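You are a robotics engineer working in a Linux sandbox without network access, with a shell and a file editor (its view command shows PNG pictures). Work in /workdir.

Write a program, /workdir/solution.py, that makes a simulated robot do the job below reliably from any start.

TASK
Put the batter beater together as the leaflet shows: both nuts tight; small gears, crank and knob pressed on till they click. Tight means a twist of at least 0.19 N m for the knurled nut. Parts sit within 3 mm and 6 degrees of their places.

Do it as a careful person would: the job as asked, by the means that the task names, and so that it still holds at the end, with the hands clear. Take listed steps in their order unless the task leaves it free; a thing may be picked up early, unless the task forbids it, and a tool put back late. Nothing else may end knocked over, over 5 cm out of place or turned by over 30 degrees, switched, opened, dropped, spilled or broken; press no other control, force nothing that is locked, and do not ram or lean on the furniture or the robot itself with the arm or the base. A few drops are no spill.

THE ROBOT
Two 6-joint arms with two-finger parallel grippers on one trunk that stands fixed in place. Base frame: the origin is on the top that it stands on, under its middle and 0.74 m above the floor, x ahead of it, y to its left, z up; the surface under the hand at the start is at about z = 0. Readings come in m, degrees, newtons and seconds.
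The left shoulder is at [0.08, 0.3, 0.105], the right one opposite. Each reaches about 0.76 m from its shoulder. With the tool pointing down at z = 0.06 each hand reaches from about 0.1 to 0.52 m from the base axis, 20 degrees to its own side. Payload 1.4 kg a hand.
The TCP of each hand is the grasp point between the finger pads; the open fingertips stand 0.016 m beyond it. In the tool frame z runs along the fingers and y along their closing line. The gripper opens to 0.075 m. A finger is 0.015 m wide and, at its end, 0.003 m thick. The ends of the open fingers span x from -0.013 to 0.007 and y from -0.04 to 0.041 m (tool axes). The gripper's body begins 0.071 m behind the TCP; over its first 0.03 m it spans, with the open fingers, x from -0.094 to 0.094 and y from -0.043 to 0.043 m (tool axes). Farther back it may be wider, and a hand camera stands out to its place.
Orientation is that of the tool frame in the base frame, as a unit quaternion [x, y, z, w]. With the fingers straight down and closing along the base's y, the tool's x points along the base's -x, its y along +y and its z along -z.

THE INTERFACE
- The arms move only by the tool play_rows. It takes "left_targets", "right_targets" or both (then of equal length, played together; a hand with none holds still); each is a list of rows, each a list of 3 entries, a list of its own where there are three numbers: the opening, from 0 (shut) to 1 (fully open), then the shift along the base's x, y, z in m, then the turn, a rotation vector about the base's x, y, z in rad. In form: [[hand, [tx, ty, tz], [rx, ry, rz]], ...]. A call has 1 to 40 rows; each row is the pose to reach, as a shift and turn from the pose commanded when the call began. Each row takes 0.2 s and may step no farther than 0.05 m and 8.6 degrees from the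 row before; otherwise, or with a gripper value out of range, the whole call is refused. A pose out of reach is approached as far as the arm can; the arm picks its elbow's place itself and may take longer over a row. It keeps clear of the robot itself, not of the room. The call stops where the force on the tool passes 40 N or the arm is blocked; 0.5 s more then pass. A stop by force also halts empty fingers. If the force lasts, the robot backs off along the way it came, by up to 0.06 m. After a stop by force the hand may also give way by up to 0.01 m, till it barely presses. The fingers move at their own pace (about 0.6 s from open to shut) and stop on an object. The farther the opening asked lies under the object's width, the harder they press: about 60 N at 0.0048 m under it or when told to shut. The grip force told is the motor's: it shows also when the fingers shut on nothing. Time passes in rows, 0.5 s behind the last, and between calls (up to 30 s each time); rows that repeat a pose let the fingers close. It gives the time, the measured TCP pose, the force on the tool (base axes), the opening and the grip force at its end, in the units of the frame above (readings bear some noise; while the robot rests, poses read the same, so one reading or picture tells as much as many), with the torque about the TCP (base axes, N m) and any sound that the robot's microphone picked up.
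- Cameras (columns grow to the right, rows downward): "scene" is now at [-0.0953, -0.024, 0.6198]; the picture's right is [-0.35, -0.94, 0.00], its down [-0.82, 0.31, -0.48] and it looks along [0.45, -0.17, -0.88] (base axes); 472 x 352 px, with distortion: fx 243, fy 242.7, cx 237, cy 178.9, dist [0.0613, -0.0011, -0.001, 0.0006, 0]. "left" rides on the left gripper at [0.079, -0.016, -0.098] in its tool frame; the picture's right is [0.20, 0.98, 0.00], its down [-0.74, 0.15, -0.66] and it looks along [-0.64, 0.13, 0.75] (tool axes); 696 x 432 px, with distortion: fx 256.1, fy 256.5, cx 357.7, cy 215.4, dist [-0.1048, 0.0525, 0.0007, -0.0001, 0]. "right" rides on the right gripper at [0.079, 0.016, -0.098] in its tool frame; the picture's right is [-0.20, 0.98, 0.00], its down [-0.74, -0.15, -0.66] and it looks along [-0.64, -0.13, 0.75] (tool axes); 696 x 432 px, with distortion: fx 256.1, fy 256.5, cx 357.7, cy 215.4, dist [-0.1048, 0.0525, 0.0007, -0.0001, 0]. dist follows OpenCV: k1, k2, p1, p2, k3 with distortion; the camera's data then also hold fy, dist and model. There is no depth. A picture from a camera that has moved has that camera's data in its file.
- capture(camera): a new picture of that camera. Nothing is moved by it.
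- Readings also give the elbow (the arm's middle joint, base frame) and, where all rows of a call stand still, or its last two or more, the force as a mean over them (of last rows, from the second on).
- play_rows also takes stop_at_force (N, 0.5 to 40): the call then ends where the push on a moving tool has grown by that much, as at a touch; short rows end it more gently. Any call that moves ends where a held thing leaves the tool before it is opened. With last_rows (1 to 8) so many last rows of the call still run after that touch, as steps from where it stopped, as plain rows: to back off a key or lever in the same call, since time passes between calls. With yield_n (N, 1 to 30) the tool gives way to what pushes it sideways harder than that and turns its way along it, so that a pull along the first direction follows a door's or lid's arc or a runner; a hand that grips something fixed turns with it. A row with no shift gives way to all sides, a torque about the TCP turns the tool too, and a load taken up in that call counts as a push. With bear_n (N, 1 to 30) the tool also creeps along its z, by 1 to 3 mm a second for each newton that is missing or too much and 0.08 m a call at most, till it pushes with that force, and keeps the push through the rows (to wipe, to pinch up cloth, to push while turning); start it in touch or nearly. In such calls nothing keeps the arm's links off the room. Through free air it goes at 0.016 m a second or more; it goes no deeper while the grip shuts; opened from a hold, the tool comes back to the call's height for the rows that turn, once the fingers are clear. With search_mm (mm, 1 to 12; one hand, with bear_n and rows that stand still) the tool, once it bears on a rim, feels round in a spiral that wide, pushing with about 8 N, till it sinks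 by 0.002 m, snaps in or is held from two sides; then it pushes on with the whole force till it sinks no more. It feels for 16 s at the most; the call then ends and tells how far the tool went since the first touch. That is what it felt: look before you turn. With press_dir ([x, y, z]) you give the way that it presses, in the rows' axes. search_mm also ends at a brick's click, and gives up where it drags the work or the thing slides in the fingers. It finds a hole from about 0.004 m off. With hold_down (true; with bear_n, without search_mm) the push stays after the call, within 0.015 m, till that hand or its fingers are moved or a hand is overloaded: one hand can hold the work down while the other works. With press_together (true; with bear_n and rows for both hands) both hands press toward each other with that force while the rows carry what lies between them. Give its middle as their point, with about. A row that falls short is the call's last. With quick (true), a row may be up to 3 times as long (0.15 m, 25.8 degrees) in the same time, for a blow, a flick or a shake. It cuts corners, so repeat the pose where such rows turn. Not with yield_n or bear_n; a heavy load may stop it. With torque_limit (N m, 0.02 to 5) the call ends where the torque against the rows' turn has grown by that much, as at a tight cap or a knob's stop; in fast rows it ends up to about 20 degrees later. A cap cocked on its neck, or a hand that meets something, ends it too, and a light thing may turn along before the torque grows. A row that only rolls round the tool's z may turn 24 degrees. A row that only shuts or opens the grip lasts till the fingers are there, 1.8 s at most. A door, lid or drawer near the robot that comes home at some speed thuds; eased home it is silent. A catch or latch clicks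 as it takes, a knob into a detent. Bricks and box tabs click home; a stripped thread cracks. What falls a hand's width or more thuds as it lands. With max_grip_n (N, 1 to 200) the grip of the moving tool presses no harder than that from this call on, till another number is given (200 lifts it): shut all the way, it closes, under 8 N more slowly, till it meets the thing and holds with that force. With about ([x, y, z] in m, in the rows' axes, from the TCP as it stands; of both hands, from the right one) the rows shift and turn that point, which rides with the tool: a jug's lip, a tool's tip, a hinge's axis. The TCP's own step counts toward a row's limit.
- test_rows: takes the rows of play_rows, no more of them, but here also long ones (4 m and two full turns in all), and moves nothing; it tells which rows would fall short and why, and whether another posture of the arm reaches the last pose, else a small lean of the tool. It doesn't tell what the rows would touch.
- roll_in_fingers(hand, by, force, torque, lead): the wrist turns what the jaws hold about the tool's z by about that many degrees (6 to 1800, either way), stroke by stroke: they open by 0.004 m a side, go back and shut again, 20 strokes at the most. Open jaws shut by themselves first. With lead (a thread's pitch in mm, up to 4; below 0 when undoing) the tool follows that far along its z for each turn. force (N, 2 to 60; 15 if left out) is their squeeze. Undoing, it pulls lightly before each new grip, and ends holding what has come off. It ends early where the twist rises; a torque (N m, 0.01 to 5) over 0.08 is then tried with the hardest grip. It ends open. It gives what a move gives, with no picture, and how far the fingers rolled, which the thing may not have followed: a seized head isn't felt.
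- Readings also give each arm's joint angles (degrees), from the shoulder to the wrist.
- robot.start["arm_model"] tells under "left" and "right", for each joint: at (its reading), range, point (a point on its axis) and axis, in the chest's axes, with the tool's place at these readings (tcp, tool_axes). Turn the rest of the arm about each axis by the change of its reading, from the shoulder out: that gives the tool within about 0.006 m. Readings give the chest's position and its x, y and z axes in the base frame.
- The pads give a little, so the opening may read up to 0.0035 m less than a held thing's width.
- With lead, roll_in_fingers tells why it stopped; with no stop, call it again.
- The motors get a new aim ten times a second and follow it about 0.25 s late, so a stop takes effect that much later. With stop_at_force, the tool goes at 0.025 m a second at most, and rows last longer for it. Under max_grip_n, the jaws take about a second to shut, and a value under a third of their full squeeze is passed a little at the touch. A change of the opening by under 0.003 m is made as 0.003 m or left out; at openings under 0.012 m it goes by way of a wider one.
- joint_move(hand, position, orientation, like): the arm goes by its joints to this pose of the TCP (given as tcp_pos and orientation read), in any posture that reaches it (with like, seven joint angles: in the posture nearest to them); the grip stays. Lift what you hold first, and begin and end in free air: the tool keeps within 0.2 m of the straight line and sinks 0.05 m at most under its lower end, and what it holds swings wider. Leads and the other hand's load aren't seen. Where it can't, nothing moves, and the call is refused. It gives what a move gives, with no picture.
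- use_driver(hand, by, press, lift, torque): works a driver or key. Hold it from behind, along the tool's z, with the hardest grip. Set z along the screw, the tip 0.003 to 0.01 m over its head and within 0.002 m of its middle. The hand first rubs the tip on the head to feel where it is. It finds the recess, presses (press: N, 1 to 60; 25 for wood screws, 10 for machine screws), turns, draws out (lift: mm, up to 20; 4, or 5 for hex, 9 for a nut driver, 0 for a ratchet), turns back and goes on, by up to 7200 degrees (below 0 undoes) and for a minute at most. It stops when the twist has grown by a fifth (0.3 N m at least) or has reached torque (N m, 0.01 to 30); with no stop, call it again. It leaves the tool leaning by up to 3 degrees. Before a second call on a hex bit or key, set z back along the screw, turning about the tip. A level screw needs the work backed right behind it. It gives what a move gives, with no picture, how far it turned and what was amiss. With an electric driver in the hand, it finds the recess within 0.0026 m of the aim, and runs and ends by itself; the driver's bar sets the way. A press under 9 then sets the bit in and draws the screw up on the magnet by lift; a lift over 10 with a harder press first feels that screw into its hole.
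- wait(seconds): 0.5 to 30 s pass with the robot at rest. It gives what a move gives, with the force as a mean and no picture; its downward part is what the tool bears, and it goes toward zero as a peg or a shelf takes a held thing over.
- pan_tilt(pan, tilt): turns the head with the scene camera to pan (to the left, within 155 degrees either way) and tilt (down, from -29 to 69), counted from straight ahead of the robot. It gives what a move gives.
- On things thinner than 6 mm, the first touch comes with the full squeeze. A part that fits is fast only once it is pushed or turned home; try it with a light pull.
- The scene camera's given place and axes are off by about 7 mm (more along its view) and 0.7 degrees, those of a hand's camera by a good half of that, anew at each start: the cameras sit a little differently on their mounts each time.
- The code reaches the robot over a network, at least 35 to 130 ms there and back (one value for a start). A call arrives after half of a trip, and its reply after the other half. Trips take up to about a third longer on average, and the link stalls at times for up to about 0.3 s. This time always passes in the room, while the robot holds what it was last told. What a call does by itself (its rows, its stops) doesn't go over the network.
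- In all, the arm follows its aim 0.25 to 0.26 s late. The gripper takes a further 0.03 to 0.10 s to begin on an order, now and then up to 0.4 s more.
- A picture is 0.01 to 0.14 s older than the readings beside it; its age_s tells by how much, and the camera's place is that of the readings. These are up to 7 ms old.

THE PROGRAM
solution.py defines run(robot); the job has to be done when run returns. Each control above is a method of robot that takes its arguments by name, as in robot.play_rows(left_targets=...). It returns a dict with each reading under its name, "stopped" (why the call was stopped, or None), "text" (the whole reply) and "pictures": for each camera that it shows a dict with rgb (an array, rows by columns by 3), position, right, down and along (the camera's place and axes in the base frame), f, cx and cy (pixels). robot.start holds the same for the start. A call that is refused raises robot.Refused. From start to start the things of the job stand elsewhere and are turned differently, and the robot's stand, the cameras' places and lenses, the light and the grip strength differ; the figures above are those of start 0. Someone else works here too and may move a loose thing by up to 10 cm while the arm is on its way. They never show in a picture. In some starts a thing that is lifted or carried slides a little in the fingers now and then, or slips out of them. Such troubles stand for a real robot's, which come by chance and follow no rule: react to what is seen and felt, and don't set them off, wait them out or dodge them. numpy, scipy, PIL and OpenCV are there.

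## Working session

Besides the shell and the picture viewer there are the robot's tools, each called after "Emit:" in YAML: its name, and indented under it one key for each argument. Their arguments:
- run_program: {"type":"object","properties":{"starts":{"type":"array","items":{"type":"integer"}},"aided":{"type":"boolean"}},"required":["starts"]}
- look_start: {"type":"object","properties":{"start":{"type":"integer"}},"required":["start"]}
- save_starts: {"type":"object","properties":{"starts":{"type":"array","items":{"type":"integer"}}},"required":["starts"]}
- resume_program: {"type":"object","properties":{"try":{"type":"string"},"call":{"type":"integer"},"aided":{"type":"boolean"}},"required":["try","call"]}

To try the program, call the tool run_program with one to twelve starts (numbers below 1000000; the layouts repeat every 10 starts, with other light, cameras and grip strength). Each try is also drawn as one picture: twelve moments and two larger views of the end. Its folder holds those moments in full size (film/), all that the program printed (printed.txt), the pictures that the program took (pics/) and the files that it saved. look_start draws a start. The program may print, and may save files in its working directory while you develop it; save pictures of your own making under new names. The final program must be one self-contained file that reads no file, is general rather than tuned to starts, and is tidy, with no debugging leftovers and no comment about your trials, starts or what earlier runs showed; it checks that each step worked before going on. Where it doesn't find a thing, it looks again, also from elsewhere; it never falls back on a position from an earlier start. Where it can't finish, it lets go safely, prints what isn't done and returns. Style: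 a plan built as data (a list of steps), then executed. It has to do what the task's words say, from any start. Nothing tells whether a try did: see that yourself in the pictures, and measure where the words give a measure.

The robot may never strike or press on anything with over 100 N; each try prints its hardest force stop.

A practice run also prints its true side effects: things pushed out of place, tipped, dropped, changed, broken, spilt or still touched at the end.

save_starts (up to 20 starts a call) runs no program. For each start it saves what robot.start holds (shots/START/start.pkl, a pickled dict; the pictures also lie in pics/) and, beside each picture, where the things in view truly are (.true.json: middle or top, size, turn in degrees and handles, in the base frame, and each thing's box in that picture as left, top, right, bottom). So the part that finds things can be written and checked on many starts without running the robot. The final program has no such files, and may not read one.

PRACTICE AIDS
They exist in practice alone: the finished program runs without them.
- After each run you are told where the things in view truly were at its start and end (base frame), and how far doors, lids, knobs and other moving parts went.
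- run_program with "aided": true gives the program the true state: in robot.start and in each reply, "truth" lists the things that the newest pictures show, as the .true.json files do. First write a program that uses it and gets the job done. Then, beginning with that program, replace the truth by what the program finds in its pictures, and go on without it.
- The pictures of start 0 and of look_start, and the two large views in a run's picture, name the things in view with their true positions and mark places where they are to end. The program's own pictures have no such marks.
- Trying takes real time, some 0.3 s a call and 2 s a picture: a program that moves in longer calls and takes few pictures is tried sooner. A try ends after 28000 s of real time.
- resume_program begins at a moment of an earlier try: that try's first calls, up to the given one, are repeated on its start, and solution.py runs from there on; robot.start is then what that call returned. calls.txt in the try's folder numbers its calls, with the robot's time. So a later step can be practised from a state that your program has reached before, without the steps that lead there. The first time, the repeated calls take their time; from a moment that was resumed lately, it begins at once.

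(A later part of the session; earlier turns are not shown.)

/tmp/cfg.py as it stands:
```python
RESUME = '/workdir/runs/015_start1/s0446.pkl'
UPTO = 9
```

```bash
cd /workdir; cat src/i_planning.py src/j_looking.py src/h_finding.py
```

```text
# ---------------------------------------------------------------- choosing grasps

ABOVE = 0.045
FIRMEST = 36.0
AWKWARD = 5.0


class Pinch:
    """A place where the fingers may take a part, in mm and degrees.

    bearing and roll turn the closing line from the part's y; span is the widest that the fingers pass as they leave;
    depths tell how far their tips go beyond the place; cost is how much worse than the part's best pinch it is.
    """

    def __init__(self, point, width, depths, bearing=0, roll=0, span=0, cost=0.0):
        self.frame = shift(np.array(point) * MM) @ turns(2, bearing * DEG) @ turns(0, roll * DEG)
        self.width, self.span = width * MM, max(span, width) * MM
        self.depths, self.cost = np.array(depths) * MM, cost


class Grasp:
    """One way of holding a part: the tool's pose in the part's frame, and the middle of the touch in the tool's."""

    def __init__(self, pinch, flip, pitch, depth):
        self.width, self.span, self.pitch = pinch.width, pinch.span, pitch
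        self.touch = np.array([np.interp(depth, [0, 0.008, 0.012], [0.0005, -0.0029, -0.0046]), Gripper.MIDDLE[1], 0.016 - depth])
        self.pose = pinch.frame @ turns(2, flip) @ turns(1, np.pi - pitch) @ shift(-self.touch)
        self.cost = pinch.cost + 0.1 * (pinch.depths.max() - depth) / MM + 0.4 * pitch ** 2


class Part:
    """How a kind of part is handled: its weight, the turns that leave it looking the same, and its pinches."""

    def __init__(self, kind, weight, copies, *pinches, reversible=False):
        self.shape, self.weight, self.pinches = SHAPES[kind], weight, pinches
        self.turns = turns(2, np.arange(copies) * 2 * np.pi / copies)
        if reversible:
            self.turns = np.vstack([self.turns, self.turns @ shift(self.shape.height * Z) @ turns(1, np.pi)])

    def grasps(self):
        """The grasps in which nothing but the fingers' faces meets the part."""
        skin, grasps = cKDTree(self.shape.cloud), []
        for pinch in self.pinches:
            spheres = gripper(pinch.width + 5 * MM).spheres
            margin = spheres[:, 3] + np.interp(-spheres[:, 2], [-0.012, 0.06], [0, 5 * MM])
            for flip in (0,) if self.shape.is_round else (0, np.pi):
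                for pitch, depth in itertools.product(np.arange(-140, 141, 10) * DEG, pinch.depths):
                    grasp = Grasp(pinch, flip, pitch, depth)
                    if (skin.query(carry(grasp.pose, spheres[:, :3]))[0] > margin).all():
                        grasps.append(grasp)
        return grasps

    def tools(self, pose):
        """The tool's poses for each look-alike turn of the part and each grasp."""
        return pose @ self.turns[:, None] @ np.array([grasp.pose for grasp in self.grasps])


def rim_pinch(bearing):
    return Pinch((-66.3 * np.sin(bearing * DEG), 66.3 * np.cos(bearing * DEG), 72), 2, (11,), bearing, span=8, cost=abs(bearing) / 60)


ROUND = 24
PARTS = {kind: Part(kind, *details, reversible=kind == "sleeve") for kind, details in {
    "pot": (2.0, 2, *map(rim_pinch, (-35, -20, 0, 20, 35))),
    "beater": (0.3, ROUND, Pinch((0, 0, 83), 11.7, (4, 8)), Pinch((0, 0, 104), 5.8, (3, 7), cost=0.6),
               Pinch((0, 0, 30), 42, (12,), cost=4.0)),
    "bridge": (1.0, 2, *(Pinch((x, 0, 4), 44, (2, 4, 7), cost=x / 30) for x in (0, 20, 45))),
    "small gear": (0.1, ROUND, Pinch((0, 0, 14), 14.8, (2, 3.5, 5))),
    "drive gear": (0.5, ROUND, Pinch((0, 0, 25), 17.8, (4, 7, 11))),
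    "sleeve": (0.05, ROUND, Pinch((0, 0, 12), 15.2, (4, 7))),
    "cover": (1.0, 2, *(Pinch((x, 0, 3.7), 50, (2, 4, 7), cost=x / 30) for x in (0, 20, 45))),
    "nut": (0.3, ROUND, Pinch((0, 0, 6.8), 24.3, (3, 5))),
    "crank": (0.5, 1, Pinch((0, 0, 7), 21.4, (4, 7)), Pinch((22, 0, 6), 14, (4, 7), cost=0.3),
              Pinch((58, 0, 22), 5.8, (4, 7), 90, cost=1.0), *(Pinch((28, 0, 5.5), 11.1, (4,), roll=roll) for roll in (90, -90))),
    "knob": (0.1, ROUND, Pinch((0, 0, 29), 25.4, (4, 8), cost=0.4), Pinch((0, 0, 12), 17.6, (4, 7), span=25.4)),
}.items()}


def station_costs(space, part, pose, rise, leaving):
    """How awkward it is to have a part at a pose and so far above it, for each look-alike turn and each grasp."""
    tools, chain = part.tools(pose), space.arm.chain
    costs = np.full(tools.shape[:2], np.inf)
    usable = (np.abs(tools[..., 2, 1]) < 0.55) & (slack(chain.solve(tools)) > 1.5 * DEG)
    if not usable.any():
        return costs
    low, high = chain.solve(tools[usable]), chain.reach(shift(rise * Z) @ tools[usable])
    leaning = angle_between(chain.tool(high)[:, :3, 2], tools[usable][:, :3, 2])
    found = (1.2 * np.exp(-np.minimum(slack(low), slack(high)) / (6 * DEG)) + leaning / (3 * DEG)
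             + 0.3 * (low[:, 4] / (60 * DEG)) ** 2 + 0.15 * (low[:, 5] / (90 * DEG)) ** 2)
    found[slack(high) <= 0] = np.inf
    gaps = np.array([grasp.span if leaving else grasp.width for grasp in part.grasps])[np.nonzero(usable)[1]] + 6 * MM
    for q, gap in itertools.product((low, high), np.unique(gaps)):
        some = np.isfinite(found) & (gaps == gap)
        under, beside = space.margins(q[some], gap)
        found[some] += np.where(np.minimum(under, beside) > -1.2 * MM, 2.5 * np.exp(-beside / (4 * MM)) + np.exp(-under / (1.5 * MM)), np.inf)
    costs[usable] = found
    return costs


def pressing_costs(arm, part, pose):
    """How badly each look-alike turn and grasp suits a firm push along the part's axis: by the strain on the wrist."""
    q = arm.chain.solve(part.tools(pose))
    frames = arm.chain.frames(q)
    levers = [np.cross(frames[..., joint, :3, axis], pose[:3, 3] - frames[..., joint, :3, 3])[..., 2] for joint, axis in enumerate(JOINT_AXES)]
    strain = -FIRMEST * np.stack(levers, axis=-1) / STIFFNESS
    return np.nan_to_num(np.linalg.norm(strain[..., 3:], axis=-1) / (25 * DEG)) + 3 * (slack(q + strain) < 0)


def strokes(costs):
    """For each turn and grasp of a round part: the cost and the angle of the best clockwise stroke that starts there."""
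    worst = np.maximum.accumulate([np.roll(costs, steps, axis=0) for steps in range(15)])
    totals = worst + 20 / (np.arange(15) + 1)[:, None, None]
    return totals.min(axis=0) - 2, totals.argmin(axis=0) * 2 * np.pi / ROUND


class Carry:
    """A way to take a part to a pose: the arm, the grasp, and the look-alike turn of the part to which that refers."""

    def __init__(self, arm, part, start_costs, end, end_costs):
        totals = start_costs.min(axis=0) + end_costs.min(axis=0) + [grasp.cost for grasp in part.grasps]
        best = totals.argmin()
        start_turn, end_turn = (part.turns[costs[:, best].argmin()] for costs in (start_costs, end_costs))
        self.arm, self.grasp, self.cost, self.end, self.last = arm, copy.copy(part.grasps[best]), totals[best], end, True
        self.grasp.pose, self.relabel = end_turn @ self.grasp.pose, start_turn @ inv(end_turn)


def stopovers(room, thing):
    """Poses in which a thing could rest on the bare table, with room round it and within easy reach of both arms."""
    grid = table_grid(((0.12, -0.3), (0.46, 0.4)), 0, 0.015).reshape(-1, 3)
    others = np.vstack([other.cloud for other in room.things if other is not thing] + [room.clutter])
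    others, shape = cKDTree(others[:, :2]), thing.shape
    merit = np.minimum(others.query(grid[:, :2])[0], 0.075)
    merit -= 0.12 * np.linalg.norm(grid - room.first("stand").middle * [1, 0.5, 0], axis=1)
    for _ in range(3):
        spot = grid[merit.argmax()]
        merit[np.linalg.norm(grid - spot, axis=1) < 0.09] = -np.inf
        for rest in LOOKS[thing.kind].rests:
            count = 1 if shape.is_round and rest[2, 2] > 0.99 else 0 if rest[2, 2] < -0.99 else 7
            for swing in turns(2, np.arange(count) * 2 * np.pi / 7):
                pose = room.resting(shape, shift(spot) @ swing @ rest @ shift(-shape.middle))
                if others.query(carry(pose, shape.sparse)[:, :2])[0].min() > 0.012:
                    yield pose


def plan_carry(room, thing, seat, travel, fastening):
    """The best way to take a thing to its seat, or else to a stopover from where that is easier."""
    part, arms = PARTS[thing.kind], list(room.rig.arms.values())
    spaces = {arm: room.space(arm, [thing], alone=True) for arm in arms}
    picks = {arm: station_costs(spaces[arm], part, thing.pose, ABOVE, False) for arm in arms}
    seats = {arm: station_costs(spaces[arm], part, seat, travel + HOVER, True) for arm in arms}
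    if fastening == "press":
        seats = {arm: seats[arm] + 0.3 * pressing_costs(arm, part, seat) for arm in arms}
    if fastening == "screw":
        seats = {arm: strokes(seats[arm])[0] for arm in arms}
    best = min((Carry(arm, part, picks[arm], seat, seats[arm]) for arm in arms), key=lambda way: way.cost)
    for pose in stopovers(room, thing) if best.cost > AWKWARD else ():
        stops = {arm: station_costs(spaces[arm], part, pose, ABOVE, False) for arm in arms}
        way = min((Carry(arm, part, picks[arm], pose, stops[arm]) for arm in arms), key=lambda way: way.cost)
        way.cost = 1 + 0.6 * way.cost + min(Carry(arm, part, stops[arm], seat, seats[arm]).cost for arm in arms)
        if way.cost < best.cost:
            best, way.last = way, False
    return best


def viewpoints(space, points, solids, eyes, distances):
    """Joint vectors, best first, from which an arm's camera sees some points, across the sight of other eyes."""
    arm, rng, middle, count = space.arm, space.room.rng, points.mean(axis=0), 8000
    distance, height = rng.uniform(*distances, count), rng.uniform(12, 70, count) * DEG
    cameras = turns(2, rng.uniform(-np.pi, np.pi, count)) @ turns(1, np.pi / 2 + height)
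    sights = cameras[:, :3, 2].copy()
    cameras = (cameras @ turns(2, rng.uniform(-np.pi, np.pi, count)) @ turns(0, rng.uniform(-30, 5, count) * DEG)
               @ turns(1, rng.uniform(-38, 38, count) * DEG))
    cameras[:, :3, 3] = middle - distance[:, None] * sights
    q = arm.chain.solve(cameras @ inv(arm.chain.mount))
    q, cameras, sights, distance = (values[slack(q) > 6 * DEG] for values in (q, cameras, sights, distance))
    merit = -0.25 * np.abs(q - arm.q) @ REACHES - distance / distances[0] + 0.8 * sights[:, 2]
    for eye in eyes:
        merit -= 1.5 * (unit(sights[:, :2]) @ unit((middle - eye)[:2])) ** 2
    merit += 3 * arm.lens.shows(arm.lens.pixels(carry(inv(cameras), points)), 25).mean(axis=1)
    order = np.argsort(-merit)[:700]
    order = order[space.clearance(q[order]) > 14 * MM][:120]
    for k in order:
        fingers = moved_solids(gripper(arm.gap).solids, cameras[k] @ inv(arm.chain.mount))
        merit[k] -= 4 * hidden(cameras[k, :3, 3], points, np.concatenate([solids, fingers])).mean()
    return q[order[np.argsort(-merit[order])]]


# ---------------------------------------------------------------- looking closely

class Glance(Fit):
    """Fresh pictures from the hands' cameras, fitted to a few things of which the place is about known."""

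    def __init__(self, rig, pictures, focus):
        super().__init__()
        self.rig, self.focus = rig, cKDTree(focus)
        self.tools, self.unknowns, self.frames, self.numbers = {}, {}, {}, {}
        for picture in pictures:
            chain, first = rig.chains[picture.camera], len(self.x)
            errors = [[self.loose(3 * play, joint)] for joint, play in enumerate(PLAY)]
            tool = arm_frame(chain, picture.joints[picture.camera], errors) + [self.loose([0.7 * MM] * 3 + [0.1 * DEG] * 3)]
            self.tools[picture.camera], self.unknowns[picture] = tool, np.arange(first, len(self.x))
            self.view(picture, tool + [chain.mount])

    def attention(self, points):
        return 0.15 + 1 / (1 + (self.focus.query(points)[0] / 0.035) ** 2)

    def add(self, thing, frame, about, spread):
        """Adds a thing whose frame may move by some spreads about a pose in it."""
        factor = self.loose(spread)
        self.frames[thing], self.unknowns[thing] = frame + [about, factor, inv(about)], factor[1]
        self.numbers[thing] = self.thing(thing.shape, self.frames[thing])

    def add_built(self, built):
        """Adds the beater as far as it is built, and sets each picture right by it."""
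        stand = built[0]
        self.add(stand, [stand.pose], np.eye(4), [1.5 * MM, 1.5 * MM, 0.3 * MM, 0.1 * DEG, 0.1 * DEG, 0.7 * DEG])
        for thing in built[1:]:
            tilt = min(0.6 * MM / thing.shape.radius, 1.2 * DEG)
            swing = 0 if thing.shape.is_round else 4 * DEG if thing.kind == "crank" else tilt
            self.add(thing, self.frames[thing.base] + [thing.seat], np.eye(4), [0.4 * MM] * 3 + [tilt, tilt, swing])
        views, rng = self.views, np.random.default_rng(0)
        for view in views:
            self.views = [view]
            self.seek([self.numbers[thing] for thing in built], self.unknowns[view[0]], rng, width=1.5)
        self.views = views
        self.refine(None, (3,))

    def add_held(self, arm, doubt):
        """Adds what an arm holds; it can slide and turn mainly between the fingers' faces."""
        thing, grasp = arm.load, arm.grasp
        swing = doubt * min(1.2 * MM / thing.shape.radius + 1 * DEG, 4 * DEG)
        self.add(thing, self.tools[arm.hand] + [thing.grip], inv(thing.grip) @ shift(grasp.touch),
                 [doubt * MM, 0.4 * MM, doubt * MM, swing / 2, swing, swing / 2])

    def add_lying(self, thing, doubt):
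        """Adds a thing that lies about where it was seen before."""
        lever = max(thing.shape.radius, 0.015)
        swing = 0 if thing.shape.is_round and abs(thing.pose[2, 2]) > 0.99 else doubt / lever
        self.add(thing, [thing.pose], inv(thing.pose) @ shift(thing.middle), [doubt, doubt, 0.5 * MM] + [0.5 * MM / lever] * 2 + [swing])

    def locate(self, thing):
        """Fits everything, this thing with a wider search; tells how clearly it shows, with 1 as usual."""
        self.seek([self.numbers[thing]], self.unknowns[thing], np.random.default_rng(0))
        self.refine(None, (3, 2, 1.5))
        return self.clearness(thing)

    def clearness(self, thing):
        support, mass = self.support(self.numbers[thing])
        return support * mass / (mass + 8) / LOOKS[thing.kind].outline

    def where(self, thing, arm=None):
        """A thing's pose; with an arm, as that arm has to take it in order to meet the thing."""
        pose = self.pose(self.frames[thing])
        return pose if arm is None else arm.tool @ inv(self.pose(self.tools[arm.hand])) @ pose


# ---------------------------------------------------------------- finding things on the table

CELL = 2 * MM
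TABLE = ((0.04, -0.72), (0.68, 0.64))


def table_grid(region, height, cell):
    grid = np.meshgrid(*(np.arange(low, high, cell) for low, high in zip(*region)), [height], indexing="ij")
    return np.stack(grid, axis=-1)[:, :, 0]


def table_features(picture):
    """For each pixel: its colour against the table's, and how near it is to an edge; nothing where the robot is."""
    logs = np.log(cv2.GaussianBlur(picture.rgb.astype(np.float32), (0, 0), 0.7) + 4)
    colours = np.dstack([logs.mean(axis=2), logs[..., 0] - logs[..., 1], logs[..., 2] - logs[..., 1]])
    softer = np.log(np.exp(logs) + 8)
    slope = np.sqrt(sum(cv2.Scharr(softer, -1, dx, 1 - dx) ** 2 for dx in (0, 1)).sum(axis=2)) / 32
    features = np.dstack([colours, cv2.GaussianBlur(np.clip((slope - 0.02) / 0.06, 0, 1), (0, 0), 1.5)])
    features[picture.covered(picture.blockers, 8)] = np.nan
    pixels = picture.project(table_grid(((0.08, -0.65), (0.6, 0.5)), 0, 0.008).reshape(-1, 3))
    seen = sample(features, pixels[picture.shows(pixels)])[:, :3]
    seen = seen[(np.abs(seen[:, 1:] - [-0.11, 0.03]) < 0.13).all(axis=1)]
    if len(seen) < 100:
        return np.full_like(features, np.nan)
    table = np.median(seen, axis=0)
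    for _ in range(5):
        table = np.average(seen, axis=0, weights=np.exp(-0.5 * np.sum(((seen - table) / [0.4, 0.03, 0.03]) ** 2, axis=1)))
    return features - np.float32([*table, 0])


def likeness(colours, colour):
    """From 0 to 1: how much these colours are like the given one."""
    spread = 0.045 + 0.25 * np.linalg.norm(colour[1:]) + 0.3 * (colour[0] < -1)
    return np.exp(-0.5 * np.sum(((colours[..., :3] - colour) / [0.4, spread, spread]) ** 2, axis=-1))


def presence(features, look):
    """From 0 to 1: how much these features speak for a thing with that look."""
    coloured = 0 if look.colour is None else likeness(features, look.colour)
    metallic = np.exp(-np.maximum(np.abs(features[..., 1:3] - [0.15, -0.12]).max(axis=-1) - 0.25, 0) / 0.15)
    glint = np.maximum(features[..., 3], np.clip((features[..., 0] - 0.1) / 0.2, 0, 1) * (features[..., 1] > 0.04))
    return np.float32(np.maximum(coloured, look.shiny * metallic * glint))


def opened(image, width):
    """An image without its bright patches that are less than so many cells wide."""
    return cv2.morphologyEx(np.float32(image), cv2.MORPH_OPEN, cv2.getStructuringElement(cv2.MORPH_ELLIPSE, (width, width)))


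def bulky(bare):
    """The cells of a view from above that belong to something much larger than a small part."""
    return ndimage.binary_dilation(opened(ndimage.binary_closing(bare < 0.5, iterations=2), 27), iterations=2)


def footprint(points):
    """Filters that average over a patch shaped like these points from above, and over a border round it."""
    reach = int(np.abs(points[:, :2]).max() / CELL) + 9
    patch = np.zeros((2 * reach + 1,) * 2, bool)
    patch[tuple((points[:, :2] / CELL).round().astype(int).T + reach)] = True
    patch = ndimage.binary_closing(patch, np.ones((3, 3)))
    gap = ndimage.distance_transform_edt(~patch)
    border = (gap > 2) & (gap < 8)
    return np.float32(patch / patch.sum()), np.float32(border / border.sum())


class Search:
    """Looks for things in a set of pictures whose poses are known."""

    def __init__(self, room, pictures, region=TABLE):
        self.room, self.pictures, self.region = room, pictures, region
        self.top_views = {}
        for picture in pictures:
            if picture.features is None:
                picture.features = table_features(picture)

    def features_at(self, points):
        """What most pictures show at some points of the room."""
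        stack = np.full((len(self.pictures),) + points.shape[:-1] + (4,), np.nan, np.float32)
        for layer, picture in zip(stack, self.pictures):
            pixels, sight = picture.project(points), picture.pose[:3, 3] - points
            seen = picture.shows(pixels) & (sight[..., 2] > 0.33 * np.linalg.norm(sight, axis=-1))
            layer[seen] = sample(picture.features, pixels[seen])
        count = np.isfinite(stack).sum(axis=0)
        stack.sort(axis=0)
        return np.nan_to_num(np.take_along_axis(stack, (count * [0.49, 0.49, 0.49, 0.3]).astype(int)[None], 0)[0]) * (count > 1)

    def top_view(self, height):
        if height not in self.top_views:
            self.top_views[height] = self.features_at(table_grid(self.region, height, CELL))
        return self.top_views[height]

    def bareness(self, features, points):
        """From 0 to 1: how much features seen at some points look like the bare table or board."""
        table = likeness(features * np.float32([0.5, 1, 1, 1]), np.zeros(3))
        return np.maximum(table, likeness(features, LOOKS["board"].colour) * (self.room.floor(points) > 0))

    def hints(self, kind, limit):
        """Places where the view from above suggests a kind of thing: some rough poses for each."""
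        look, shape = LOOKS[kind], SHAPES[kind]
        grid, view = table_grid(self.region, look.seen_at, CELL), self.top_view(look.seen_at)
        signs = presence(np.dstack([view[..., :3], opened(view[..., 3], 7)]), look)
        if kind == "pot":
            signs = np.maximum(view[..., 3], likeness(view, np.array(BLACK)))
        bare = self.bareness(view, grid)
        if kind in SMALL:
            signs[bulky(bare)] = 0
        for thing in self.room.things:
            if thing.kind != "board" and thing.grip is None:
                low = thing.cloud[thing.cloud[:, 2] < look.seen_at + 0.03, :2]
                taken = cKDTree(low).query(grid[..., :2], distance_upper_bound=5 * MM)[0] < 1
                signs[taken], bare[taken] = 0, 0.7
        against = np.float32((1 if kind == "pot" else 0.5) * signs + (0.4 if kind in SMALL else 0.2) * (1 - bare))
        answers, upper = [], shape.cloud[shape.cloud[:, 2] > look.seen_at - 15 * MM]
        for rest in look.rests:
            count = 48 if kind in LARGE else 1 if shape.is_round and abs(rest[2, 2]) > 0.99 else 24
            poses = turns(2, np.arange(count) * 2 * np.pi / count) @ rest @ shift(-shape.middle)
            answers.append((poses, np.array([
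                cv2.filter2D(signs, -1, patch, borderType=cv2.BORDER_CONSTANT) - cv2.filter2D(against, -1, border)
                for patch, border in (footprint(carry(pose, upper)) for pose in poses)])))
        best = np.max([strengths.max(axis=0) for _, strengths in answers], axis=0)
        for _ in range(limit):
            if best.max() < 0.1:
                return
            apart = np.linalg.norm(grid - grid.reshape(-1, 3)[best.argmax()], axis=-1)
            near, guesses = apart < np.clip(0.35 * shape.radius, 0.008, 0.016), []
            for poses, strengths in answers:
                chosen = np.argsort(-strengths[:, near].max(axis=1))[:1 if kind in LARGE else 3]
                for k in np.union1d(chosen, (chosen + len(poses) // 2) % len(poses)):
                    guesses.append(shift(grid[near][strengths[k, near].argmax()] * [1, 1, 0]) @ poses[k])
            yield guesses
            best[apart < max(0.6 * shape.radius, 0.02)] = 0

    def best_views(self, point, count=8):
        """The pictures that show a point from nearest."""
        clear = [picture for picture in self.pictures if picture.shows(picture.project(point), 10)
                 and not hidden(picture.pose[:3, 3], point[None], picture.blockers)[0]]
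        return sorted(clear, key=lambda picture: np.linalg.norm(picture.pose[:3, 3] - point))[:count]

    def trial(self, kind, pose, pictures, spread):
        """A fit of one thing that may move about its middle by the spreads given."""
        fit, middle = Fit(), carry(pose, SHAPES[kind].middle)
        for picture in pictures:
            fit.view(picture, [picture.pose])
        fit.thing(SHAPES[kind], [shift(middle), fit.loose(spread), shift(-middle) @ pose])
        for thing in self.room.things:
            if thing.kind in ("pot", "stand") and thing.grip is None:
                fit.thing(thing.shape, [thing.pose])
        return fit

    def examine(self, kind, poses):
        """Fits a thing's outline from each of some rough poses; gives the best one's merit and pose."""
        look, shape = LOOKS[kind], SHAPES[kind]
        lever = max(shape.radius, 0.02)
        spread = [4 * MM, 4 * MM, 2 * MM, 2 * MM / lever, 2 * MM / lever, 4 * MM / lever]
        if kind in SMALL and np.ptp(self.room.floor(carry(poses[0], shape.cloud))) > 0:
            poses, spread[3:5] = poses[:1] + poses, [4.5 * MM / lever] * 2
        if not self.room.things:
            spread = [4 * MM, 4 * MM, 5 * MM, 1 * DEG, 1 * DEG, 2 * DEG]
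        pictures = self.best_views(carry(poses[0], shape.middle) * [1, 1, 0] + look.seen_at * Z)
        if len(pictures) < 2:
            return 0.0, poses[0]
        fits = [self.trial(kind, shift(perch * Z) @ self.room.resting(shape, pose), pictures, spread)
                for pose in poses for perch in look.perches]
        scores = [fit.seek([0], np.arange(6), self.room.rng, 1500 if number < 2 else 600) for number, fit in enumerate(fits)]
        results = []
        for fit in (fits[k] for k in np.argsort(scores)[-3:]):
            fit = self.trial(kind, fit.pose(fit.things[0][1]), pictures, 1.5 * np.array(spread))
            fit.refine([0], (3, 2, 1.5))
            support, mass = fit.support(0)
            results.append((support * mass / (mass + 25), fit.pose(fit.things[0][1])))
        support, pose = max(results, key=lambda result: result[0])
        present = presence(self.features_at(carry(pose, shape.sparse)), look).mean()
        return support / look.outline * min(0.5 + present, 1), pose

    def find(self, kinds):
        """Adds the things of these kinds that the room still lacks, the clearest first."""
        found = []
        for kind in filter(self.room.lacks, kinds):
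            clear = []
            for poses in self.hints(kind, 24 if LOOKS[kind].shiny else 5):
                merit, pose = self.examine(kind, poses)
                thing = Thing(kind, pose)
                found.append((merit, thing))
                if merit > 0.95 and not any(map(thing.overlaps, clear)):
                    clear.append(thing)
                if len(clear) == self.room.lacks(kind):
                    break
        for merit, thing in sorted(found, key=lambda entry: -entry[0]):
            if merit > 0.55 and self.room.lacks(thing.kind) and not any(map(thing.overlaps, self.room.things)):
                self.room.things.append(thing)

    def clutter(self, landmarks):
        """Points on all that stands on the table besides the things that were found."""
        grid, view = table_grid(self.region, 12 * MM, CELL), self.top_view(12 * MM)
        taken = (bulky(self.bareness(view, grid)) & (self.room.floor(grid) == 0))[::3, ::3]
        feet, brown = grid[::3, ::3][taken] * [1, 1, 0], likeness(view, LOOKS["board"].colour)[::3, ::3][taken] > 0.4
        apart = cKDTree(np.vstack([thing.cloud[:, :2] for thing in self.room.things])).query(feet[:, :2])[0]
        sheet = leaflet_plane(landmarks)
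        rise = (feet[:, 0] - sheet[0] - sheet[1] * feet[:, 1]) / sheet[2]
        slopes = [feet + height * Z + (height - rise)[:, None] * sheet[2] * X for height in np.arange(0, 0.28, 0.007)]
        leaflets = np.vstack([slope[(rise > 0.05) & (rise < 0.08)] for slope in slopes] + [(feet + rise[:, None] * Z)[(rise > 0) & (apart > 0.045)]])
        columns = feet[(apart > 0.03) & (rise < -0.02), None] + np.arange(0.02, 0.11, 0.01)[:, None] * Z
        free = np.zeros(columns.shape[:2])
        for picture in self.pictures:
            bare = np.maximum(likeness(picture.features * np.float32([0.5, 1, 1, 1]), np.zeros(3)),
                              likeness(picture.features, LOOKS["board"].colour))
            free += sample(opened(bare > 0.5, 5), picture.project(columns)) > 0.5
        return thinned(np.vstack([feet[brown & (rise < 0)] + LEVELS[1] * Z, leaflets, columns[free < 2]]), 6 * MM)


def leaflet_plane(landmarks):
    """The leaning leaflets' face as a, b and c in x = a + b y + c z."""
    high = landmarks[(landmarks[:, 2] > 0.03) & (landmarks[:, 0] > 0.45)]
    if len(high) < 30:
        return np.array([9, 0, 1])
    terms, weights = np.c_[np.ones(len(high)), high[:, 1:]], np.ones(len(high))
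    for spread in np.geomspace(0.03, 0.002, 8):
        plane = np.linalg.lstsq(terms * weights[:, None], high[:, 0] * weights, rcond=None)[0]
        weights = 1 / (1 + ((terms @ plane - high[:, 0]) / spread) ** 2)
    return plane
```

```bash
cd /workdir; cat dev/harness.py dev/ex10.py dev/ex11.py dev/mk.sh dev/build.sh; ls runs | tail -20; ls dev
```

```text
# ================================================================ DEV HARNESS
import os, pickle, time, sys, traceback
np.set_printoptions(precision=2, suppress=True, linewidth=200)
LOG = open('log.txt', 'w', buffering=1)
class Dev:
    calls = 0; t = 0; truth = {}; n = 0; t0 = time.time(); rec = []; tag = ''
def say(*a): print(f'[{Dev.calls} t{Dev.t:.0f} r{time.time()-Dev.t0:.0f}]', *a, file=LOG)
def mm(v): return np.round(np.asarray(v) * 1e3, 1)
def dev6(P): return f'{mm(P[:3,3])} {np.round(rotation_of(P)/DEG,1)}'
_call = Rig.call
def call(self, control, **a):
    Dev.calls += 1
    r = _call(self, control, **a)
    Dev.t = r.get('time_s', Dev.t)
    if control != 'capture': Dev.last = r
    if r.get('truth'): Dev.truth = r['truth']
    if control != 'capture':
        odd = [l for l in r['text'].splitlines() if not l.startswith(('left_', 'right_', 'left joints', 'right joints', 'time_s', 'chest', 'head'))]
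        odd = ' / '.join(odd)
        if odd != getattr(Dev, 'odd', ''): say('TEXT', control, odd[:600])
        Dev.odd = odd
    return r
Rig.call = call
_play = Arm.play
def play(self, path, **o):
    q0, a0, b = self.motors, self.aim, self.droop(self.q)
    try: return _play(self, path, **o)
    finally: Dev.rec.append((Dev.calls, self.hand, q0, a0, np.array(path), b, self.motors, self.gap, self.load and self.load.kind))
Arm.play = play
def wrap_(cls, name, after=None, before=None):
    f = getattr(cls, name)
    def g(self, *a, **k):
        c = Dev.calls; b = before(self, *a, **k) if before else None
        r = f(self, *a, **k)
        if after: after(self, r, Dev.calls - c, b, *a, **k)
        return r
    setattr(cls, name, g)
wrap_(Arm, 'poise', lambda s, r, n, b, pose, pts, tol: say(f'  poise {n}x miss {mm(b)} -> {mm(s.miss(pose, pts))} h {mm((carry(s.tool, pts) - carry(pose, pts))[:, 2])} bias {s.bias/DEG}'),
      lambda s, pose, pts, tol: s.miss(pose, pts))
wrap_(Arm, 'dip', lambda s, r, n, b, pt, h: say(f'  dip left {mm(carry(s.tool, pt)[2] - h)} dq {(s.q - b)/DEG}'), lambda s, pt, h: s.q)
wrap_(Arm, 'push', lambda s, r, n, b, pt, f, *t: say(f'  push {f} {t} moved {mm(carry(s.tool, pt) - b)} F {Dev.last[s.hand+"_contact_force"]} M {Dev.last[s.hand+"_moment"]}'), lambda s, pt, *a: carry(s.tool, pt))
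wrap_(Job, 'take', lambda s, r, n, b, arm, thing, grasp: say(f'  took gap {mm(arm.gap)} off {dev6(thing.grip @ grasp.pose)}'),
      lambda s, arm, thing, grasp: say(f'TAKE {thing.kind} {arm.hand} p{grasp.pitch/DEG:.0f} w{mm(grasp.width)} at {mm(thing.middle)} up {thing.pose[2,2]:.2f}'))
wrap_(Job, 'put_down', before=lambda s, arm, pose: say('PUT DOWN', dev6(pose)))
wrap_(Job, 'height', lambda s, r, n, b, arm, step, seat: say(f'  height {mm(r)} of {mm(step.travel)}', dev6(inv(seat) @ arm.tool @ arm.load.grip)))
wrap_(Job, 'lower', lambda s, r, n, b, *a: s.height(*a))
wrap_(Job, 'press', lambda s, r, n, b, *a: s.height(*a))
wrap_(Job, 'check', lambda s, r, n, b, step, thing: say('CHECK', step.name, dev6(r), truths(step.kind)))
def overlay(fit, picture, points, size=420):
    views = fit.views; fit.views = [v for v in views if v[0] is picture]
    tr = list(fit.trace(range(len(fit.things)))); fit.views = views
    px = picture.project(points); c = (px.min(0) + px.max(0)) / 2; h = max(np.ptp(px, axis=0).max() / 2 + 30, 55); h = min(h, 350)
    s = size / (2 * h); x0, y0 = c - h
    i = cv2.warpAffine(np.ascontiguousarray(picture.rgb[..., ::-1]), np.array([[s, 0, -x0 * s], [0, s, -y0 * s]]), (size, size), flags=cv2.INTER_CUBIC)
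    i = (255 * (i / 255.) ** .8).astype(np.uint8)
    for t in tr:
        for p, r in zip(t['pixels'], t['rows']):
            cv2.circle(i, tuple(int(v) for v in (p - [x0, y0]) * s * 16), 12, (0, 255, 0) if t['thing'] == len(fit.things) - 1 else (255, 0, 255), -1, cv2.LINE_AA, 4)
    return np.ascontiguousarray(i[::-1, ::-1])
_locate = Glance.locate
def locate(self, thing):
    t0 = time.process_time(); c = _locate(self, thing); Dev.n += 1
    pts = np.vstack([carry(self.where(thing), thing.shape.sparse), self.focus.data])
    ims = [overlay(self, p, pts) for p, _ in self.views]
    name = f'g{Dev.calls:04d}_{thing.kind.replace(" ", "")}'
    im = np.hstack(ims); cv2.putText(im, f'{name} {c:.2f}', (3, 14), 0, .5, (0, 255, 255), 1); cv2.imwrite(name + '.jpg', im)
    k = [f for f in self.frames[thing] if isinstance(f, tuple)][-1]; m = self.motion(k)
    cams = ' '.join(f"{p.camera[0]}{mm(self.pose(f)[:3,3] - (self.rig.chains[p.camera].tool(p.joints[p.camera]) @ self.rig.chains[p.camera].mount)[:3,3])}" for p, f in self.views)
    others = ' '.join(f'{t.kind[:3]}{self.clearness(t):.2f}' for t in self.numbers if t is not thing)
    say(f'  glance {thing.kind} {c:.2f} moved {mm(m[:3])} {np.round(m[3:]/DEG,1)} cams {cams} | {others}')
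    return c
Glance.locate = locate
class _P(pickle.Pickler):
    def persistent_id(self, o):
        if o is Dev.robot: return ('robot', 0)
        if isinstance(o, Shape): return ('shape', next(k for k, v in SHAPES.items() if v is o))
        if isinstance(o, Step): return ('step', o.name)
        if isinstance(o, type) and o.__module__ == Shape.__module__: return ('class', o.__name__)
class _U(pickle.Unpickler):
    def persistent_load(self, p):
        return Dev.robot if p[0] == 'robot' else SHAPES[p[1]] if p[0] == 'shape' else globals()[p[1]] if p[0] == 'class' else next(s for s in PLAN if s.name == p[1])
def save(job, tag=''):
    with open(f's{Dev.calls:04d}.pkl', 'wb') as f: _P(f).dump((job, Dev.calls))
    pickle.dump(Dev.rec, open('rec.pkl', 'wb')); say('SAVED', tag)
def start(robot, path=None):
    Dev.robot = robot
    if path is None: return Job(robot)
    job, Dev.calls = _U(open(path, 'rb')).load(); return job
def truths(kind=None):
    return ' '.join(f"{t['name'].split()[-1]}{mm(t['centre']).astype(int).tolist()}y{t.get('yaw')}t{t.get('tilt')}" for t in Dev.truth if 'centre' in t and t['centre'][2] > .045 and (kind is None or kind.split()[-1] in t['name']))
def run(robot):
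    job = start(robot, RESUME)
    try:
        if RESUME is None: job.survey(); save(job, 'survey'); say('lacks', [k for k in LOOKS if job.room.lacks(k)])
        for step in PLAN[:UPTO]:
            if step.name not in job.built: say('STEP', step.name); job.attempt(step); save(job, step.name)
    except Exception:
        say(traceback.format_exc()); save(job); print('failed')
def run(robot):
    job = start(robot, RESUME)
    try:
        step = PLAN[UPTO]; arm = next(a for a in job.rig.arms.values() if a.load); thing = arm.load
        for trial in range(5):
            entry = shift((step.travel - 1 * MM) * Z)
            for look in range(3):
                seat = job.sight(arm, step)
                pose, holes = entry @ seat @ inv(thing.grip), carry(thing.grip, step.holes)
                if look and arm.miss(pose, holes) < 1.2 * MM: break
                if look < 2: arm.poise(pose, holes, 0.8 * MM)
            say('MISS', mm(arm.miss(pose, holes)))
            arm.dip(holes.mean(axis=0), carry(seat, step.holes.mean(axis=0))[2] + step.travel - 7 * MM)
            h = job.height(arm, step, seat)
            for k in range(3):
                q = arm.chain.reach(shift((step.travel - (7 + 2 * k) * MM) * Z) @ seat @ inv(thing.grip), holes.mean(axis=0))
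                arm.play(q + arm.droop(q) + SHAKING * (1, 1.3, 1.6)[k] * [1.3, .6, .7, 1, 1, 1])
                h = job.height(arm, step, seat)
                if h < step.travel - 4 * MM: break
            if h < step.travel - 4 * MM:
                s2 = job.sight(arm, step); say('IN, seen'); job.height(arm, step, s2)
            arm.line(shift((step.travel + 1.5 * HOVER) * Z) @ seat @ inv(thing.grip), pivot=holes.mean(axis=0))
    except Exception:
        say(traceback.format_exc()); save(job); print('failed')
#!/bin/bash
# mk.sh exfile UPTO [run_startS/sNNNN]
cd /workdir
if [ -n "$3" ]; then echo "RESUME = '/workdir/runs/$3.pkl'" > /tmp/cfg.py; else echo "RESUME = None" > /tmp/cfg.py; fi
echo "UPTO = $2" >> /tmp/cfg.py
dev/build.sh dev/harness.py /tmp/cfg.py dev/$1.py
#!/bin/bash
# build.sh [extra dev files...] -> solution.py
cd /workdir; cat src/*.py "$@" > solution.py; python3 -m py_compile solution.py
008_start5
008_start6
008_start7
008_start8
008_start9
009_start0
009_start1
010_start0
011_start0
011_start1
012_start0
012_start1
013_start0
013_start1
014_start0
015_start0
015_start1
015_start2
016_start0
017_start1
an10.py
an11.py
an12.py
an13.py
an4.py
an9.py
anchor.py
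ba.py
base0.py
build.sh
busy.py
cal8.py
cam0.py
clut.py
col.py
cover.py
det1.py
det2.py
det3.py
ex1.py
ex10.py
ex11.py
ex2.py
ex3.py
ex4.py
ex5.py
ex6.py
ex7.py
ex8.py
ex9.py
families.py
fitfinger.py
fitk.py
fitk2.py
fitk3.py
fitk4.py
fitshape.py
gauge.py
harness.py
kin.py
lib.py
mk.sh
mont.py
plan1.py
plan2.py
prep0.py
sfm.py
show.py
showfit.py
sv.py
sv2.py
zoom.py
```

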